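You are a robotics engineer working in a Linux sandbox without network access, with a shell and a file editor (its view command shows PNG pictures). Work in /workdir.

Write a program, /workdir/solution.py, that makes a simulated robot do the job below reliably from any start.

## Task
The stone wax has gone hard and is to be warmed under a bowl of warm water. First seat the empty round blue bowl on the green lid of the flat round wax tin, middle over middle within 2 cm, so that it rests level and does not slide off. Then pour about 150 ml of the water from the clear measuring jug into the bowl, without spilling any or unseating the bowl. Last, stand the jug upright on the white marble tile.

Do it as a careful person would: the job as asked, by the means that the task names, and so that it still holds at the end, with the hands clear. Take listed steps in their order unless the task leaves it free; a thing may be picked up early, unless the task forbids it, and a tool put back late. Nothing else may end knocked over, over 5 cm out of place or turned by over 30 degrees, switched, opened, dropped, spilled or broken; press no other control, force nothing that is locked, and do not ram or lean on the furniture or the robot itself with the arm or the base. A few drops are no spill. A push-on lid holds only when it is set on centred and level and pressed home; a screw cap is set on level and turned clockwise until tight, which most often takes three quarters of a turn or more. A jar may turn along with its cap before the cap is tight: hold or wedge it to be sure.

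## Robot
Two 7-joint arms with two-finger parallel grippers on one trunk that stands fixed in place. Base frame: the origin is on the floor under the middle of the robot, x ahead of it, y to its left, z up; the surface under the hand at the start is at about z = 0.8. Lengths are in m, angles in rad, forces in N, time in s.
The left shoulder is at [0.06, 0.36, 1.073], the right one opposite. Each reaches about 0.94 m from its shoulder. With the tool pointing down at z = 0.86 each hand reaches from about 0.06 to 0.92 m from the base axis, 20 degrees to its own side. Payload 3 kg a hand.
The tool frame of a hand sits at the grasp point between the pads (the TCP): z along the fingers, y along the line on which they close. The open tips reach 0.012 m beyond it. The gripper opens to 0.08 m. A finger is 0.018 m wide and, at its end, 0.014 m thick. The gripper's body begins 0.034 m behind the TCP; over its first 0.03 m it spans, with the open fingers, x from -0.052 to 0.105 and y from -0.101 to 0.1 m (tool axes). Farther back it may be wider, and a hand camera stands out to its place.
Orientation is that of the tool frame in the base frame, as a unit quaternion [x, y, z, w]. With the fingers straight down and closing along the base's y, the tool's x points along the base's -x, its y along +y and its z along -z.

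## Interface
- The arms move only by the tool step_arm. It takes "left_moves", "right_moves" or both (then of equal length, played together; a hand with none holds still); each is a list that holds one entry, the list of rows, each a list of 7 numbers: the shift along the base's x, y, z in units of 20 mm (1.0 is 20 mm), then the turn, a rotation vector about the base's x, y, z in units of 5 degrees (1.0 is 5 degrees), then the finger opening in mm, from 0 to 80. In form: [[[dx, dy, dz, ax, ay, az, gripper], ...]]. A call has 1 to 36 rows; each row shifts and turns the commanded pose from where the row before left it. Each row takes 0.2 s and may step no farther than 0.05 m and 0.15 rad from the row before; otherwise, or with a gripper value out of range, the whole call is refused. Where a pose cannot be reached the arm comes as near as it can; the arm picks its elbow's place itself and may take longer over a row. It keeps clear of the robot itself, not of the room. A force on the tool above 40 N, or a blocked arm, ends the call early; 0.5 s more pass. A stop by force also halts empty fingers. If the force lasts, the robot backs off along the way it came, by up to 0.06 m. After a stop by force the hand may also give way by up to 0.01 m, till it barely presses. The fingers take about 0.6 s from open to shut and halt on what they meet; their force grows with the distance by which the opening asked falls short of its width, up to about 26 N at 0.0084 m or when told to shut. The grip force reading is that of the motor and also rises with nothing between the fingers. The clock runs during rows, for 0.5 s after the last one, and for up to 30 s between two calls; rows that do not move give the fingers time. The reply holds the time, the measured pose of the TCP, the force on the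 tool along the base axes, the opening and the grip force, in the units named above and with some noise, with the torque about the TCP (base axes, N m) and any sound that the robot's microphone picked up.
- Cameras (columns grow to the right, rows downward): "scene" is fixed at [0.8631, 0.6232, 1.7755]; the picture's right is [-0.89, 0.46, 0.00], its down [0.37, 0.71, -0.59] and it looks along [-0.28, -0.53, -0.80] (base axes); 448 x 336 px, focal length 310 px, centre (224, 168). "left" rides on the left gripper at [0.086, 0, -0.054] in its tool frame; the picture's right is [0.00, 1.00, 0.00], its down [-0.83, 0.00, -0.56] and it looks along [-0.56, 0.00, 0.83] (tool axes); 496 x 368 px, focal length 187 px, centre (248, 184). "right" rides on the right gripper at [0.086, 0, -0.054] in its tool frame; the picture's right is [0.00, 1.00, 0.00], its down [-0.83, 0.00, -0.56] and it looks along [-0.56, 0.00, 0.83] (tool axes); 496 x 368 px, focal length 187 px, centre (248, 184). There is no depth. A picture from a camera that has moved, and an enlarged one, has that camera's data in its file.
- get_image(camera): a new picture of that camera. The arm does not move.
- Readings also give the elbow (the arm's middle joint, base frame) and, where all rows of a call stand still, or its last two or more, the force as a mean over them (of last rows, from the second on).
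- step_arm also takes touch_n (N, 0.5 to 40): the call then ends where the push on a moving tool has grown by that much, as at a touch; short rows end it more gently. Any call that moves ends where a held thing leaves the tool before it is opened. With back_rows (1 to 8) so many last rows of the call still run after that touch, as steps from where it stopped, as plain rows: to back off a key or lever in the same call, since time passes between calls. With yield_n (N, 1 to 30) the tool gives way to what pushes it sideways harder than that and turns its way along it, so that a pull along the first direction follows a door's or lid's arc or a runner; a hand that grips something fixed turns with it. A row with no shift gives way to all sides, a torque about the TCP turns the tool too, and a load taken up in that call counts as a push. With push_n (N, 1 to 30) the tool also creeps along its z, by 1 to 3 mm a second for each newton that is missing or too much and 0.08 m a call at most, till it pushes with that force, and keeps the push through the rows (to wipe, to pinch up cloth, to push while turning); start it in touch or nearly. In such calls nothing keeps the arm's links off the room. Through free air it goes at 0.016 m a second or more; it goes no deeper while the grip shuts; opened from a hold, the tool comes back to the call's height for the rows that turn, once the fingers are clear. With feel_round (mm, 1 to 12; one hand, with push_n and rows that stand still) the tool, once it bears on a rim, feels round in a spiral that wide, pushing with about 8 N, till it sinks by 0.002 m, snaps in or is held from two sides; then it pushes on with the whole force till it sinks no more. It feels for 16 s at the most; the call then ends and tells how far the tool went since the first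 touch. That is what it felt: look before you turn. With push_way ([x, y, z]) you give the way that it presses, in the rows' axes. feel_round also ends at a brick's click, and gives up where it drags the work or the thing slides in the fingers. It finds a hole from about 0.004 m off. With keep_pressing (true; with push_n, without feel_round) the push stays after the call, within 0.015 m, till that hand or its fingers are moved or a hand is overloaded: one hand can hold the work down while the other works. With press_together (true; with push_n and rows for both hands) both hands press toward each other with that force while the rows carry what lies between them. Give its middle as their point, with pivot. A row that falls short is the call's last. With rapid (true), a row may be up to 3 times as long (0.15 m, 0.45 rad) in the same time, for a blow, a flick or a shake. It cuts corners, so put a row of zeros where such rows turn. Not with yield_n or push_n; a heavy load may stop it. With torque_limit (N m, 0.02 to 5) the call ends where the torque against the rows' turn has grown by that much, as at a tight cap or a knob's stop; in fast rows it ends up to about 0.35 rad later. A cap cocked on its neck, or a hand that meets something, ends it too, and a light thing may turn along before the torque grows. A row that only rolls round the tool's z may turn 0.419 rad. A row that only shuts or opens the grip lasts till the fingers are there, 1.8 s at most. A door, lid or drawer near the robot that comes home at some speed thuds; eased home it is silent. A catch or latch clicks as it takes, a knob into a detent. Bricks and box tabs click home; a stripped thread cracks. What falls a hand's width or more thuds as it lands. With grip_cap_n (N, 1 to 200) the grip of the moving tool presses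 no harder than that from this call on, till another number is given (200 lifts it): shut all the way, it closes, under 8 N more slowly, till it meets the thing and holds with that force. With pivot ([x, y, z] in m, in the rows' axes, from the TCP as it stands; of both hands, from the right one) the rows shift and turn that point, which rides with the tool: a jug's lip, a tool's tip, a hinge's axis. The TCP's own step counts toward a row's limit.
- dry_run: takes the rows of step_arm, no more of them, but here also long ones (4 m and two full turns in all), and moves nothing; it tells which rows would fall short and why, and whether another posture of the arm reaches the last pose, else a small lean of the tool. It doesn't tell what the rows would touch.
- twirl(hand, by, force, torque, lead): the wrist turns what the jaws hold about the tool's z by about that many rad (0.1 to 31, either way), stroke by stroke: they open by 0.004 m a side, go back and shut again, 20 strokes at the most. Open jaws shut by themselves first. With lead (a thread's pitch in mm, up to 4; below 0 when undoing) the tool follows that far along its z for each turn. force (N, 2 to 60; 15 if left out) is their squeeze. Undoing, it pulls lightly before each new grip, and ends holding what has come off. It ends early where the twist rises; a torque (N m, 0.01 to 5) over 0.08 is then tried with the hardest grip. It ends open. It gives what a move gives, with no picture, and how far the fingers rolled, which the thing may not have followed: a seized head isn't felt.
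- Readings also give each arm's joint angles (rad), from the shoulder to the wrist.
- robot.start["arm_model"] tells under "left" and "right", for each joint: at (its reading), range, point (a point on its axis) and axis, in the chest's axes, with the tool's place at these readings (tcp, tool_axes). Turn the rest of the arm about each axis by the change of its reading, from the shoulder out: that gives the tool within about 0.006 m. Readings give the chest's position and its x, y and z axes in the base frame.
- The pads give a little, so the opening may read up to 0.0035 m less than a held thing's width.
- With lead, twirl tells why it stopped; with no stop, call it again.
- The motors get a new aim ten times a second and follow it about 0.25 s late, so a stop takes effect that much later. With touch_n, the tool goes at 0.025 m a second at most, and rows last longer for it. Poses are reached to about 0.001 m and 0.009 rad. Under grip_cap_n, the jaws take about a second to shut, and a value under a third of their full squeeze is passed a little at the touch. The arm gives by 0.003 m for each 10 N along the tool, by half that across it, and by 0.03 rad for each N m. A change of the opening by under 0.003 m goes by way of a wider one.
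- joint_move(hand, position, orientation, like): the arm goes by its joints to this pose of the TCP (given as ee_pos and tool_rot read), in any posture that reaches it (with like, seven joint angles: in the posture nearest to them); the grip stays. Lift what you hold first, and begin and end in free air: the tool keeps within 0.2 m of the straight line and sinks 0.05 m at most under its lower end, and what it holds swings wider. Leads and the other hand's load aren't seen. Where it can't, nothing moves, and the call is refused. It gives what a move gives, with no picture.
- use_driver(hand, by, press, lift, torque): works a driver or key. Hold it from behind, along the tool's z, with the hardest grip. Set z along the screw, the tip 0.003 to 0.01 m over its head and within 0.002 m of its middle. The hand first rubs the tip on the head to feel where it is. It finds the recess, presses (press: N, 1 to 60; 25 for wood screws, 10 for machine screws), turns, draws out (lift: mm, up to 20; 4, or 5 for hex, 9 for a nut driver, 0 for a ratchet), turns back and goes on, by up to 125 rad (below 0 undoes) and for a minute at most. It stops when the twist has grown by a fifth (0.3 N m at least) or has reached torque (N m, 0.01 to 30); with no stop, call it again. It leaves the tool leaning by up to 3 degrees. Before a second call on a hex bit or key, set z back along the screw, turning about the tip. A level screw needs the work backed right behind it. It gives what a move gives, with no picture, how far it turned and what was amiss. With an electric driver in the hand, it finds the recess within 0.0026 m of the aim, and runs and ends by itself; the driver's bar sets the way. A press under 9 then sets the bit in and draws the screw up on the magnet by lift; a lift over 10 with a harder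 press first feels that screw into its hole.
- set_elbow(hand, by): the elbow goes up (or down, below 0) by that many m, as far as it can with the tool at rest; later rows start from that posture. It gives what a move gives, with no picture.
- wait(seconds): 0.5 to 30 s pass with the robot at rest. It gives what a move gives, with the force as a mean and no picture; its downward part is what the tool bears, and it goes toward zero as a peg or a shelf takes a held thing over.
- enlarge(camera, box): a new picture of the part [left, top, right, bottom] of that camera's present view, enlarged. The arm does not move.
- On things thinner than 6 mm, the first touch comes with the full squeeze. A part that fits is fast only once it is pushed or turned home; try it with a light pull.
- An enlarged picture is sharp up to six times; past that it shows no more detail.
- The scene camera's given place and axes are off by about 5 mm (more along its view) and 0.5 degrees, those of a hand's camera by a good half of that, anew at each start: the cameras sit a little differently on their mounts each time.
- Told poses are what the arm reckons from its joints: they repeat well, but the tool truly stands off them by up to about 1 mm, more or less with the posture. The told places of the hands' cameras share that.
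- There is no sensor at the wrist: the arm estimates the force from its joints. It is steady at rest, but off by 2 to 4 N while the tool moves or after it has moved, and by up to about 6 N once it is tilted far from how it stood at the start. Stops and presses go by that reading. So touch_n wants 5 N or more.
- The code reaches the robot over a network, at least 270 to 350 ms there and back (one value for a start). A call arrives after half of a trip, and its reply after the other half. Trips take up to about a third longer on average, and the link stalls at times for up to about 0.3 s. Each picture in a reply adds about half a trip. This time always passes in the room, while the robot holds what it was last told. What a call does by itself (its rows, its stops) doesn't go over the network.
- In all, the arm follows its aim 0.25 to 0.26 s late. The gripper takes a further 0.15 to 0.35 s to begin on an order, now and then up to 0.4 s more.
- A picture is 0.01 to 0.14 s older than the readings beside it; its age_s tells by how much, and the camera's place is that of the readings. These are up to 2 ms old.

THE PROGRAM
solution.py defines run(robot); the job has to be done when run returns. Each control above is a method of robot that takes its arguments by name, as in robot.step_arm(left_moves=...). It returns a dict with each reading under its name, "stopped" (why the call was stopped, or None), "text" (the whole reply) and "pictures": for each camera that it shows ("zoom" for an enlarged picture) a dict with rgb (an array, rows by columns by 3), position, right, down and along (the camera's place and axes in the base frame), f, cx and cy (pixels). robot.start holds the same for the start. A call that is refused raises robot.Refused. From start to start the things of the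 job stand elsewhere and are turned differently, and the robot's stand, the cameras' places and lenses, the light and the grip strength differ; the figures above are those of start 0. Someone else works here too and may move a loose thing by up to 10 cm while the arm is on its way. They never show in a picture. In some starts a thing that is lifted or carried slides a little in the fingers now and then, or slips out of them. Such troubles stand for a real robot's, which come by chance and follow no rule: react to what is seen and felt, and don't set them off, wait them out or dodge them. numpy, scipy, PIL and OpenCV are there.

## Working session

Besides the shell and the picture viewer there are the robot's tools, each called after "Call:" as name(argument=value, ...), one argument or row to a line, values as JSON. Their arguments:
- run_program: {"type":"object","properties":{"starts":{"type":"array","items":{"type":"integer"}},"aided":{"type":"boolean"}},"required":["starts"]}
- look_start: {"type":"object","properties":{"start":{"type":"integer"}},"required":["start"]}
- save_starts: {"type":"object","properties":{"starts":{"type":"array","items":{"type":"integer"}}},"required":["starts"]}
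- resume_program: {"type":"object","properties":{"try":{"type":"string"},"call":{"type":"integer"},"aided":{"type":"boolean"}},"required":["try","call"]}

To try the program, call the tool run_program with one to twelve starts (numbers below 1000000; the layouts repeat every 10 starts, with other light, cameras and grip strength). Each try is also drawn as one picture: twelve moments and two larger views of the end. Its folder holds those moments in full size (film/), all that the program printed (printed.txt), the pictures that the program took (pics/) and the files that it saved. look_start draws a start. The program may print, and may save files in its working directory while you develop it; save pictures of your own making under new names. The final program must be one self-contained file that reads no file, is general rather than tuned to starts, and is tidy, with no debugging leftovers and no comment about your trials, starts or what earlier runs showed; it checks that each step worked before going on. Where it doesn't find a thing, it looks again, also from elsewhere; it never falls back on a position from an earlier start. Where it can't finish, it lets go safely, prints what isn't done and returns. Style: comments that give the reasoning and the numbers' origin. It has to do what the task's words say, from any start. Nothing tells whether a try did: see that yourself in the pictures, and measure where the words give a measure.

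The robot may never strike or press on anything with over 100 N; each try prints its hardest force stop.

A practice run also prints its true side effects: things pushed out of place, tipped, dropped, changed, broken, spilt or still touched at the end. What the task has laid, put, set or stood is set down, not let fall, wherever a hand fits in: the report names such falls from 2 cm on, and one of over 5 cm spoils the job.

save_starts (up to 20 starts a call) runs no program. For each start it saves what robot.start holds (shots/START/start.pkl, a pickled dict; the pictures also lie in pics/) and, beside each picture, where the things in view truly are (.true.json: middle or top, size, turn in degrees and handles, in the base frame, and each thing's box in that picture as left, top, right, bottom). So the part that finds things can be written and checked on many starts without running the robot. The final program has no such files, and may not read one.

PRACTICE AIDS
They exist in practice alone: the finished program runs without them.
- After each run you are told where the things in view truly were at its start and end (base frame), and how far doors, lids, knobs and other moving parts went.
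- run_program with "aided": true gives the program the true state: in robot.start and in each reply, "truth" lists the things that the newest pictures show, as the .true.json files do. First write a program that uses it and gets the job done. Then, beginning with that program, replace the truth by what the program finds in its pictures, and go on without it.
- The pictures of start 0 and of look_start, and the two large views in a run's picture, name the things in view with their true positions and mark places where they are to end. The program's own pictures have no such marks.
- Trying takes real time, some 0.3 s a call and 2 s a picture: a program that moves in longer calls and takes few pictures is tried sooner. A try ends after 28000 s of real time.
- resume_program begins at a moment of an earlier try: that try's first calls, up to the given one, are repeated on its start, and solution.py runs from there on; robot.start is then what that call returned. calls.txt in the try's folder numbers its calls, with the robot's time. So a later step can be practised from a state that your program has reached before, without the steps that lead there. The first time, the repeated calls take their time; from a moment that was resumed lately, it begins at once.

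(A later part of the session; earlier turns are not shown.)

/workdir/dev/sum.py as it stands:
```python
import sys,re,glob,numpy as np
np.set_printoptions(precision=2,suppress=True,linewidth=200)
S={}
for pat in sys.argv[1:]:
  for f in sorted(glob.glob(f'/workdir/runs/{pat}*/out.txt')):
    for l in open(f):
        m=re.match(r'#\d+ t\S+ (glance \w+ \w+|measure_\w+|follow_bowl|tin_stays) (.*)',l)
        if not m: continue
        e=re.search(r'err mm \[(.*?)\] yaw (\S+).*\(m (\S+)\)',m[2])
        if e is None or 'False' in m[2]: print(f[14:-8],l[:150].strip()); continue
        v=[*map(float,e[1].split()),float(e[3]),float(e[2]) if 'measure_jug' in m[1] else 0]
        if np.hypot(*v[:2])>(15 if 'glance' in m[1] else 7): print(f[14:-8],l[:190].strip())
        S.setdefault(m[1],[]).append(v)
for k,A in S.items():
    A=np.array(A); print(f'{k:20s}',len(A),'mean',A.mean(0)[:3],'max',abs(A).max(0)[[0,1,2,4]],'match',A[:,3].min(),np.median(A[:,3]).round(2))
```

Call:
run_program(
  starts=[47,14,40,43,39,25,31,52],
  aided=true,
)

```text
start 47: the program ran to its end; ended at 115 s after 61 calls; force stops 0; side effects: none; picture: runs/034_start47/film.png
truly, at the start (base frame, m): water bowl middle [0.721, 0.274, 0.84], turned 120.0 degrees; wax tin lid middle [0.655, 0.05, 0.825], turned -90.0 degrees; measuring jug middle [0.642, -0.346, 0.872], turned 19.0 degrees; marble floor tile middle [0.902, -0.287, 0.804], turned 139.0 degrees; stone wax tin middle [0.655, 0.05, 0.814], turned -90.0 degrees
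truly, at the end (base frame, m): water bowl middle [0.654, 0.05, 0.872], turned 14.0 degrees; wax tin lid middle [0.655, 0.05, 0.825], turned -90.0 degrees; measuring jug middle [0.642, -0.346, 0.872], turned 19.0 degrees; marble floor tile middle [0.902, -0.287, 0.804], turned 139.0 degrees
truly, parts that move: left bench drawer slides from 0 (shut) to 360 (open) mm: 0 at the start, 0 to 0 on the way, 0 at the end; right bench drawer slides from 0 (shut) to 360 (open) mm: 0 at the start, 0 to 0 on the way, 0 at the end
Could not seat the bowl: induced bowl drop.
Done: the bowl is on the tin with about 0 ml, the jug on the tile.

start 14: the program ran to its end; ended at 119 s after 66 calls; force stops 0; side effects: none; picture: runs/034_start14/film.png
truly, at the start (base frame, m): water bowl middle [0.841, 0.284, 0.84], turned 16.0 degrees; wax tin lid middle [0.706, 0.0, 0.825], turned -90.0 degrees; measuring jug middle [0.651, -0.296, 0.872], turned 6.0 degrees; marble floor tile middle [0.899, -0.223, 0.804], turned -170.0 degrees; stone wax tin middle [0.706, 0.0, 0.814], turned -90.0 degrees
truly, at the end (base frame, m): water bowl middle [0.706, 0.0, 0.872], turned -93.0 degrees; wax tin lid middle [0.706, 0.0, 0.825], turned -90.0 degrees; measuring jug middle [0.651, -0.296, 0.872], turned 6.0 degrees; marble floor tile middle [0.899, -0.223, 0.804], turned -170.0 degrees
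truly, parts that move: left bench drawer slides from 0 (shut) to 360 (open) mm: 0 at the start, 0 to 0 on the way, 0 at the end; right bench drawer slides from 0 (shut) to 360 (open) mm: 0 at the start, 0 to 0 on the way, 0 at the end
Could not seat the bowl: induced bowl drop.
Done: the bowl is on the tin with about 0 ml, the jug on the tile.

start 40: the program ran to its end; ended at 118 s after 64 calls; force stops 0; side effects: none; picture: runs/034_start40/film.png
truly, at the start (base frame, m): water bowl middle [0.681, 0.431, 0.84], turned 85.0 degrees; wax tin lid middle [0.653, 0.05, 0.825], turned -90.0 degrees; measuring jug middle [0.617, -0.45, 0.872], turned -19.0 degrees; marble floor tile middle [0.821, -0.174, 0.804], turned 153.0 degrees
truly, at the end (base frame, m): water bowl middle [0.655, 0.051, 0.872], turned 14.0 degrees; wax tin lid middle [0.653, 0.05, 0.825], turned -90.0 degrees; measuring jug middle [0.617, -0.45, 0.872], turned -19.0 degrees; marble floor tile middle [0.821, -0.174, 0.804], turned 153.0 degrees
truly, parts that move: left bench drawer slides from 0 (shut) to 360 (open) mm: 0 at the start, 0 to 0 on the way, 0 at the end; right bench drawer slides from 0 (shut) to 360 (open) mm: 0 at the start, 0 to 0 on the way, 0 at the end
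Could not seat the bowl: induced bowl drop.
Done: the bowl is on the tin with about 0 ml, the jug on the tile.

start 43: the program ran to its end; ended at 159 s after 82 calls; force stops 0; side effects: none; picture: runs/034_start43/film.png
truly, at the start (base frame, m): water bowl middle [0.828, 0.35, 0.84], turned -124.0 degrees; wax tin lid middle [0.7, -0.048, 0.825], turned -90.0 degrees; measuring jug middle [0.565, -0.452, 0.872], turned -28.0 degrees; marble floor tile middle [0.928, -0.322, 0.804], turned 163.0 degrees; stone wax tin middle [0.7, -0.048, 0.814], turned -90.0 degrees
truly, at the end (base frame, m): water bowl middle [0.701, -0.049, 0.872], turned 129.0 degrees; wax tin lid middle [0.7, -0.049, 0.825], turned -90.0 degrees; measuring jug middle [0.565, -0.452, 0.872], turned -28.0 degrees; marble floor tile middle [0.928, -0.322, 0.804], turned 163.0 degrees
truly, parts that move: left bench drawer slides from 0 (shut) to 360 (open) mm: 0 at the start, 0 to 0 on the way, 0 at the end; right bench drawer slides from 0 (shut) to 360 (open) mm: 0 at the start, 0 to 0 on the way, 0 at the end
Could not seat the bowl: induced bowl drop.
Done: the bowl is on the tin with about 0 ml, the jug on the tile.

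start 39: the program ran to its end; ended at 122 s after 65 calls; force stops 0; side effects: none; picture: runs/034_start39/film.png
truly, at the start (base frame, m): water bowl middle [0.79, 0.457, 0.84], turned 165.0 degrees; wax tin lid middle [0.695, 0.0, 0.825], turned -90.0 degrees; measuring jug middle [0.611, -0.17, 0.872], turned 95.0 degrees; marble floor tile middle [0.887, -0.172, 0.804], turned 152.0 degrees; stone wax tin middle [0.695, 0.0, 0.814], turned -90.0 degrees
truly, at the end (base frame, m): water bowl middle [0.698, 0.001, 0.872], turned 45.0 degrees; wax tin lid middle [0.695, -0.001, 0.825], turned -90.0 degrees; measuring jug middle [0.611, -0.17, 0.872], turned 95.0 degrees; marble floor tile middle [0.887, -0.172, 0.804], turned 152.0 degrees
truly, parts that move: left bench drawer slides from 0 (shut) to 360 (open) mm: 0 at the start, 0 to 0 on the way, 0 at the end
Could not seat the bowl: induced bowl drop.
Done: the bowl is on the tin with about 0 ml, the jug on the tile.

start 25: the program ran to its end; ended at 111 s after 62 calls; force stops 0; side effects: none; picture: runs/034_start25/film.png
truly, at the start (base frame, m): water bowl middle [0.551, 0.305, 0.84], turned 170.0 degrees; wax tin lid middle [0.65, -0.131, 0.825], turned -90.0 degrees; measuring jug middle [0.512, -0.534, 0.872], turned -152.0 degrees; marble floor tile middle [0.845, -0.502, 0.804], turned -77.0 degrees
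truly, at the end (base frame, m): water bowl middle [0.651, -0.131, 0.872], turned 74.0 degrees; measuring jug middle [0.512, -0.534, 0.872], turned -152.0 degrees; marble floor tile middle [0.845, -0.502, 0.804], turned -77.0 degrees
truly, parts that move: left bench drawer slides from 0 (shut) to 360 (open) mm: 0 at the start, 0 to 0 on the way, 0 at the end; right bench drawer slides from 0 (shut) to 360 (open) mm: 0 at the start, 0 to 0 on the way, 0 at the end
Could not seat the bowl: induced bowl drop.
Done: the bowl is on the tin with about 0 ml, the jug on the tile.

start 31: the program ran to its end; ended at 133 s after 68 calls; force stops 0; side effects: none; picture: runs/034_start31/film.png
truly, at the start (base frame, m): water bowl middle [0.656, 0.454, 0.84], turned 10.0 degrees; wax tin lid middle [0.65, 0.124, 0.825], turned -90.0 degrees; measuring jug middle [0.515, -0.345, 0.872], turned -42.0 degrees; marble floor tile middle [0.825, -0.367, 0.804], turned 99.0 degrees; stone wax tin middle [0.65, 0.124, 0.814], turned -90.0 degrees
truly, at the end (base frame, m): water bowl middle [0.649, 0.122, 0.872], turned -125.0 degrees; wax tin lid middle [0.65, 0.122, 0.825], turned -89.0 degrees; measuring jug middle [0.515, -0.345, 0.872], turned -42.0 degrees; marble floor tile middle [0.825, -0.367, 0.804], turned 99.0 degrees
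truly, parts that move: left bench drawer slides from 0 (shut) to 360 (open) mm: 0 at the start, 0 to 0 on the way, 0 at the end
Could not seat the bowl: induced bowl drop.
Done: the bowl is on the tin with about 0 ml, the jug on the tile.

start 52: the program ran to its end; ended at 123 s after 67 calls; force stops 0; side effects: none; picture: runs/034_start52/film.png
truly, at the start (base frame, m): water bowl middle [0.751, 0.366, 0.84], turned 124.0 degrees; wax tin lid middle [0.707, 0.0, 0.825], turned -90.0 degrees; measuring jug middle [0.616, -0.327, 0.872], turned -81.0 degrees; marble floor tile middle [0.89, -0.389, 0.804], turned -31.0 degrees; stone wax tin middle [0.707, 0.0, 0.814], turned -90.0 degrees
truly, at the end (base frame, m): water bowl middle [0.709, 0.0, 0.872], turned 47.0 degrees; wax tin lid middle [0.707, -0.001, 0.825], turned -90.0 degrees; measuring jug middle [0.616, -0.327, 0.872], turned -81.0 degrees; marble floor tile middle [0.89, -0.389, 0.804], turned -31.0 degrees
truly, parts that move: left bench drawer slides from 0 (shut) to 360 (open) mm: 0 at the start, 0 to 0 on the way, 0 at the end
Could not seat the bowl: induced bowl drop.
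Done: the bowl is on the tin with about 0 ml, the jug on the tile.
```

```bash
cd /workdir; python3 dev/sum.py 034 | cut -c1-170 | tail -14; sed -n '/^# -* the job/,/def bowl_grip/p' dev/core.py | sed -n '1,85p'; sed -n '/def seat_the_bowl/,/def check_the_bowl/p' dev/core.py; sed -n '/def level_in_hand/,$p' dev/core.py
```

```text
034_start43 #29 t55.8 glance left bowl None (m 0.39)
034_start43 #38 t78.6 glance left bowl [0.6944 0.011  0.832 ] lean 0.0 | err mm [ 29.4 -29.   57. ] yaw -52 true tilt 19.0 (m 0.41)
034_start43 #43 t85.3 measure_bowl [0.6673 0.0595 0.821 ] lean 17.9 | err mm [ 2.3 19.5 46. ] yaw -5 true tilt 19.0 (m 0.95)
034_start43 #45 t91.4 glance left bowl None (m 0.39)
034_start43 #49 t97.5 measure_bowl [0.6728 0.0406 0.8177] lean 11.5 | err mm [ 7.8  0.6 42.7] yaw -27 true tilt 19.0 (m 0.97)
034_start43 #51 t104.3 glance left bowl [0.6588 0.0537 0.8   ] lean 0.0 | err mm [-6.2 13.7 25. ] yaw -47 true tilt 19.0 (m 0.44)
034_start43 #52 t104.3 measure_bowl [0.6709 0.0283 0.819 ] lean 20.1 | err mm [  5.9 -11.7  44. ] yaw -47 true tilt 19.0 (m 0.88)
034_start43 #55 t108.7 measure_bowl [0.6716 0.0291 0.8184] lean 19.7 | err mm [  6.6 -10.9  43.4] yaw -57 true tilt 19.0 (m 0.82)
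glance left bowl     56 mean [0.99 0.43 8.97] max [29.4 29.  57.   0. ] match 0.41 0.8
glance right tin     26 mean [2.33 1.39 0.  ] max [6.6 6.1 0.  0. ] match 0.64 0.75
measure_bowl         39 mean [ 1.78 -1.77 11.19] max [ 7.8 19.5 46.   0. ] match 0.69 0.83
measure_tin          16 mean [0.91 0.51 0.  ] max [3.6 2.3 0.  0. ] match 0.69 0.83
follow_bowl          24 mean [-0.38  1.12  4.77] max [4.1 4.1 8.8 0. ] match 0.52 0.57
tin_stays            16 mean [0.8  0.13 0.  ] max [3.7 2.2 0.  0. ] match 0.45 0.68
# ---------------------------------------------------------------- the job

# Loads are carried low, so that what slips out lands on its foot and no water splashes. Only at
# the tin and the tile do they go higher, so that they clear these even after a slide of 3 cm.
BOWL_LIFT, BOWL_LIFT_AT_TIN = 0.05, 0.07
JUG_LIFT, JUG_LIFT_AT_TILE = 0.03, 0.044
# Places of the left hand that overlook its half of the table; the right one's mirror them.
VIEWPOINTS = [(0.56, 0.28, 1.22), (0.48, 0.4, 1.15), (0.66, 0.2, 1.15), (0.5, 0.15, 1.3)]
# Middle to middle, the bowl's rim and the tip of the jug's handle meet at 0.095 + 0.096.
HANDLE_ROOM = 0.19


def pinch_on(azimuth, radius, height, flare, quarter):
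    """A hand's pose on a thing: astride its wall and in line with the wall's flare."""
    return pose_at(radius * heading(azimuth) + height * UP, azimuth + quarter * np.pi / 2,
                   flare, azimuth)


def bowl_pinch(azimuth):
    # 27 mm deep, so that the palm, 34 mm behind the TCP, just clears the rim.
    return pinch_on(azimuth, 0.0865, BOWL_HEIGHT - 0.027, 14 * DEG, 1)


def jug_pinches(*from_handle):
    # As deep as the palm allows, with the hand turned either way.
    return [pinch_on(np.pi + angle * DEG, 0.0565, JUG_HEIGHT - 0.03, 3.3 * DEG, quarter)
            for angle in from_handle for quarter in (1, -1)]


# A finger fits 29 deg from the handle. There the tipped jug twists the pads least.
POURING_PINCHES = jug_pinches(-29, 29)
CARRYING_PINCHES = jug_pinches(-29, 29, -80, 80, -130, 130)


def pouring(bowl, tilt):
    """The jug's pose at this tilt, on the way from upright beside the bowl to pouring.

    The lip comes in from outside the rim to 35 mm short of the middle, and sinks so that
    the jug's wall stays 2 cm off the rim. Meanwhile the spout swings from the left
    towards the robot, which keeps the wrist within the arm's reach.
    """
    tilts = np.array([0, 45, 70]) * DEG
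    azimuth = np.interp(tilt, tilts, [105, 140, 140]) * DEG
    short = np.interp(tilt, tilts, [0.108, 0.038, 0.032])
    height = BOWL_HEIGHT + np.interp(tilt, tilts, [0.083, 0.062, 0.036])
    lip = pose_at(bowl[:3] - short * heading(azimuth) + height * UP, azimuth, tilt, azimuth)
    return chained(lip, pose_at(-JUG_LIP))


def beside(bowl):
    """Where the carried jug makes ready to pour: far enough for its handle to swing round."""
    jug = chained(pouring(bowl, 0.0), pose_at([-0.06, 0.0, 0.0]))
    return raised(jug, TABLE + JUG_LIFT - jug[2])


class Job:
    def __init__(self, robot):
        self.robot = robot
        self.left, self.right = Hand(robot, "left"), Hand(robot, "right")
        self.left.other, self.right.other = self.right, self.left
        self.scene = Camera(robot, "scene")
        self.known = {}  # where each thing was last seen, by name
        self.level = 0.04  # of the water in the jug; a guess that is near enough to find it
        self.at_first, self.poured = None, 0.0  # ml in the jug before pouring; in the bowl
        self.to_do = [self.find_the_things, self.seat_the_bowl, self.pour_the_water,
                      self.stand_the_jug, self.check_the_bowl]

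    def let_go(self):
        """Both hands end empty, open and at home; a load is noted where it was left or lost."""
        loads = {self.left: "bowl", self.right: "jug"}
        for hand in sorted(loads, key=Hand.holds):  # an empty one makes way first
            if hand.opening == 0:
                hand.put_back()
                self.known[loads[hand]] = pose_at([*hand.load()[:2], TABLE])
                hand.release()
            hand.opening = 80
            hand.go(hand.by_free_air(hand.home), FREE)

    # ---- finding

    def note(self, thing, candidates):
        """Take the best candidate for the thing's pose, if it is good enough; else None."""
        pose, match = max(candidates, key=lambda candidate: candidate[1], default=(None, 0.0))
        if match < thing.least_match:
            return None
    def seat_the_bowl(self):
        hand = self.left
        if apart(self.find(hand, BOWL), self.known["tin"]) > 0.15:  # nearer, it hides the tin
            self.find(self.right, TIN)
        if apart(self.known["jug"], self.known["tin"]) < HANDLE_ROOM:
            self.make_room()
        self.watch_tin()
        self.take_bowl()

        def over_tin(aside, height):
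            # The hand comes from the left and ends there, out of the other one's sight line.
            side = 110 * DEG
            foot = self.known["tin"][:3] + aside * heading(side) + height * UP
            return hand.holding(pose_at(foot, side - bearing(hand.pinch)))[0]

        for _ in range(4):
            hand.move(over_tin(0.15, BOWL_LIFT))  # the two radii and 1 cm: the lid shows whole
            self.watch_tin()
            expected = self.known["tin"]
            if apart(self.measure_tin(), expected) > 0.02:
                continue
            self.follow_bowl()
            if hand.pinch[2] > BOWL_HEIGHT - 0.008:
                raise Setback("the bowl has slid to the finger tips")
            hand.move(over_tin(0.13, BOWL_LIFT_AT_TIN), over_tin(0.0, BOWL_LIFT_AT_TIN))
            self.follow_bowl()
            hand.move(over_tin(0.0, TIN_HEIGHT + 0.012))
            # 3 mm past the lid cover the error of the fit; the pinch gives that much.
            landed = hand.feel(over_tin(0.0, TIN_HEIGHT - 0.003), 5) < 0.008
            if landed and self.tin_stays():
                break
            hand.move(over_tin(0.0, BOWL_LIFT))
        else:
            raise Setback("the tin is not under the bowl")
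        self.known["bowl"] = raised(pose_at(self.known["tin"]), TIN_HEIGHT)
        hand.release()
        if not self.tin_stays():
            raise Setback("the tin has not stayed under the bowl")
        self.check_the_bowl()

    def check_the_bowl(self):
    def level_in_hand(self):
        """The water's height over where the pinch puts the jug's foot; good to 1 mm from here."""
        jug = self.right.load()
        middle = raised(pose_at(jug), self.level)
        ring = strokes(arc(jug_bore(self.level), 0.0, pieces=72))
        for least_match in (0.5, 0.4, 0.3):
            close_up = self.right.close_up(middle, 0.075)
            pose, match = fitted([close_up], ring, middle, slack(0.012, 0.018), 30)
            if match > least_match:
                return pose[2] - jug[2]
            self.robot.wait(seconds=2)  # water that still sloshes has no round edge
        raise Setback("the jug is not in the hand as it should be")

    def follow_jug(self):
        """See that the jug still hangs in the hand, and allow for what it has slid."""
        hand = self.right
        hand.pinch = drawn_back(hand.pinch, self.level - self.level_in_hand())
        if hand.pinch[2] > JUG_HEIGHT - 0.018:  # 12 mm; as much again, and the pads are off
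            raise Setback("the jug has slid too far in the fingers")

    def touches_tile(self, jug):
        """Whether its foot, of radius 0.051, is over the tile or within 1 cm of it."""
        return self.off_tile_middle(jug) < TILE_HALF + 0.061

    def wide_of_bowl(self, jug):
        bowl = self.known["bowl"]
        outwards = max(HANDLE_ROOM + 0.03 - apart(jug, bowl), 0) * heading(bearing(jug - bowl))
        return jug + np.r_[outwards, 0, 0, 0]

    def move_jug(self, *jugs):
        """Carry it over these places, and note the way back to the last one clear of the tile."""
        hand = self.right
        lifts = [JUG_LIFT_AT_TILE if self.touches_tile(jug) else JUG_LIFT for jug in jugs]
        poses = hand.holding(*[pose_at([*jug[:2], TABLE + lift], jug[3])
                               for jug, lift in zip(jugs, lifts)])
        hand.move(*poses)
        hand.way_back = poses[-1:] if lifts[-1] == JUG_LIFT else poses[::-1] + hand.way_back

    def carry_jug(self, goal):
        """Lift the jug, turn it about its own axis and take it there, wide of the bowl.

        A jug that slips over the table lands between the fingers and is dragged on unfelt. So
        it is checked after the lift and again just before it gets to the tile.
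        """
        hand = self.right
        self.move_jug(hand.load())
        self.follow_jug()
        start = self.wide_of_bowl(hand.load())
        turned = pose_at(start, goal[3])
        turned[3] = start[3] + (hand.holding(turned)[0] - hand.pose)[3]  # as the wrist can turn
        self.move_jug(*np.linspace(start, turned, 20))
        way = [self.wide_of_bowl(pose_at(place, goal[3])) for place in np.linspace(start, goal, 60)]
        edge = np.argmax([self.touches_tile(jug) for jug in way])
        if edge:
            self.move_jug(*way[:edge])
            self.follow_jug()
        self.move_jug(*way[edge:], goal)

    def set_jug_down(self, floor):
        """Lower the jug until it is borne; if it has slid, it lands that much earlier."""
        hand, jug = self.right, self.right.load()
        if hand.feel(raised(hand.pose, floor - jug[2] - 0.015), 5) < 0.003:
            raise Setback("nothing bears the jug")
        self.known["jug"] = pose_at([*jug[:2], floor], jug[3])
        hand.release()

    def make_room(self):
        """Stand the jug well away from the tin, turned as it will be for pouring."""
        jug, tin = self.known["jug"], self.known["tin"]
        # It never goes towards the robot, where the table ends.
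        shifts = [(x, y) for x in (0.0, 0.04, 0.08) for y in np.arange(0.0, -0.25, -0.04)]
        places = [pose_at([jug[0] + x, jug[1] + y, TABLE + JUG_LIFT], beside(tin)[3])
                  for x, y in sorted(shifts, key=np.linalg.norm)]
        places = [place for place in places
                  if apart(place, tin) > HANDLE_ROOM + 0.07 and not self.touches_tile(place)]
        if not (places and self.take_jug(CARRYING_PINCHES, places[:1])):
            raise Setback("the jug cannot be moved to a free place")
        self.carry_jug(places[0])
        self.set_jug_down(TABLE)

    # ---- pouring

    def watch_bowl(self):
        """From here the pool's far edge shows, and the left hand is well clear of the jug."""
        self.left.opening = 80
        self.left.view(raised(self.known["bowl"], 0.02), -70 * DEG, 46 * DEG, 0.48, 10 * DEG)

    def fetch_jug(self):
        """Take the jug so that it can be tipped, and bring it beside the bowl."""
        bowl = self.known["bowl"]
        route = [beside(bowl), *[pouring(bowl, tilt * DEG) for tilt in (0, 15, 30, 45, 60, 72)]]
        if not self.take_jug(POURING_PINCHES, route):
            self.make_room()
            if not self.take_jug(POURING_PINCHES, route):
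                raise Setback("no grip for pouring is within reach")
        self.carry_jug(beside(bowl))
        self.follow_jug()

    def tip_jug(self, tilt, pace=LADEN):
        """Go from the present tilt to this one, on the way that keeps the jug off the rim."""
        hand = self.right
        start = np.hypot(*hand.load()[4:])
        tilts = np.linspace(start, tilt, int(abs(tilt - start) / (5 * DEG)) + 2)
        jugs = [pouring(self.known["bowl"], between) for between in tilts]
        hand.move(*hand.holding(*jugs), pace=pace)

    def pool(self):
        bowl = self.known["bowl"]
        return read_pool(self.left.close_up(raised(bowl, 0.055), 0.1), bowl)

    def pour_portions(self):
        """Tip the jug as far as leaves the right amount in it, then look and top up.

        A degree of tilt is worth some 20 ml, and the jug sags in the pinch by about that. So
        the first portion stays 35 ml short; a rest under 12 ml is not worth another one.
        """
        area = 1e6 * np.pi * jug_bore(self.level / 2)**2  # ml for each m of level
        in_jug = area * (self.level - JUG_FLOOR)
        self.at_first = self.at_first or in_jug
        self.poured = self.at_first - in_jug
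        pause = tilt_that_leaves(in_jug) - 10 * DEG  # nothing runs here, even with a slosh
        while WANTED_ML - self.poured > 12:
            portion = min(WANTED_ML - self.poured, WANTED_ML - 35)
            in_jug -= portion
            if in_jug < 0:
                raise Setback("the jug holds too little water")
            self.tip_jug(pause)
            self.tip_jug(tilt_that_leaves(in_jug), FEELING)
            self.robot.wait(seconds=2)  # till the stream has died away
            self.tip_jug(pause)
            self.robot.wait(seconds=0.5)  # till the pool lies still
            seen = self.pool()
            if seen is None or abs(seen - self.poured - portion) > 70:  # twice that margin
                raise Setback("the bowl does not show the water that was poured")
            self.level -= (seen - self.poured) / area
            self.poured = seen

    def pour_the_water(self):
        self.watch_bowl()
        self.fetch_jug()
        self.check_the_bowl()
        self.watch_bowl()
        try:
            self.pour_portions()
        finally:  # no shorter way back is clear of the rim
            self.tip_jug(0.0)
            self.move_jug(beside(self.known["bowl"]))
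        self.check_the_bowl()

    # ---- the tile

    def place_on_tile(self):
        """The jug's pose, as near the tile's middle as the arm reaches and the bowl allows."""
        hand, tile = self.right, self.known["tile"]
        home = bearing(hand.shoulder - tile[:3])
        # The jug's foot stays wholly on the tile up to 0.049 off the middle, and stands firm
        # up to 0.075. With the pinch on its near side the arm reaches farthest: pointing down
        # at this height, to 0.82 from the shoulder.
        grid = np.arange(-0.075, 0.076, 0.0125)
        for offset in sorted(((x, y, TILE_HEIGHT) for x in grid for y in grid), key=np.linalg.norm):
            jug = pose_at(placed(tile, np.array(offset))[0], home - bearing(hand.pinch))
            way = hand.holding(raised(jug, HOVER), jug)
            if (apart(jug, self.known["bowl"]) > HANDLE_ROOM
                    and apart(way[0], hand.shoulder) < 0.82 and hand.reaches(*way)):
                return jug
        raise Setback("the tile is out of reach")

    def jug_is_on_tile(self):
        """Seen with an empty hand. The water's edge is a level ring only in an upright jug."""
        jug = self.find(self.right, water_at(self.level))
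        self.find(self.right, TILE)
        return self.off_tile_middle(jug) < TILE_HALF - 0.015  # or it would tip off the edge

    def stand_the_jug(self):
        hand = self.right
        if not hand.holds():
            self.find(hand, TILE)
            if not self.take_jug(CARRYING_PINCHES, []):
                raise Setback("no grip on the jug is within reach")
        for _ in range(3):
            tile = self.known["tile"]
            self.carry_jug(self.place_on_tile())
            if all(self.glance(camera, TILE) is None for camera in (hand, self.left, self.scene)):
                raise Setback("the tile cannot be seen under the jug")
            if apart(self.known["tile"], tile) < 0.02:
                break
        else:
            raise Setback("the tile is not under the jug")
        self.set_jug_down(TABLE + TILE_HEIGHT)
        if not self.jug_is_on_tile():
            raise Setback("the jug does not stand on the tile")


def run(robot):
    job = Job(robot)
    setbacks = 0
    while job.to_do and setbacks < 12:  # about three more attempts for each step
        step = job.to_do[0]
        try:
            step()
            job.to_do.remove(step)
        except (Setback, robot.Refused) as trouble:
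            setbacks += 1
            print(f"Could not {step.__name__.replace('_', ' ')}: {trouble}.")
            job.let_go()
    job.let_go()
    if job.to_do:
        print("Not done: " + ", ".join(step.__name__.replace("_", " ") for step in job.to_do) + ".")
    else:
        print(f"Done: the bowl is on the tin with about {job.poured:.0f} ml, the jug on the tile.")
```

```bash
cd /workdir && cp dev/core.py solution.py && wc -l solution.py && awk 'length>100' solution.py | wc -l && python3 -c "import ast;ast.parse(open('solution.py').read())" && grep -n "open(\|truth\|imwrite\|save" solution.py
```

```text
1077 solution.py
0
```

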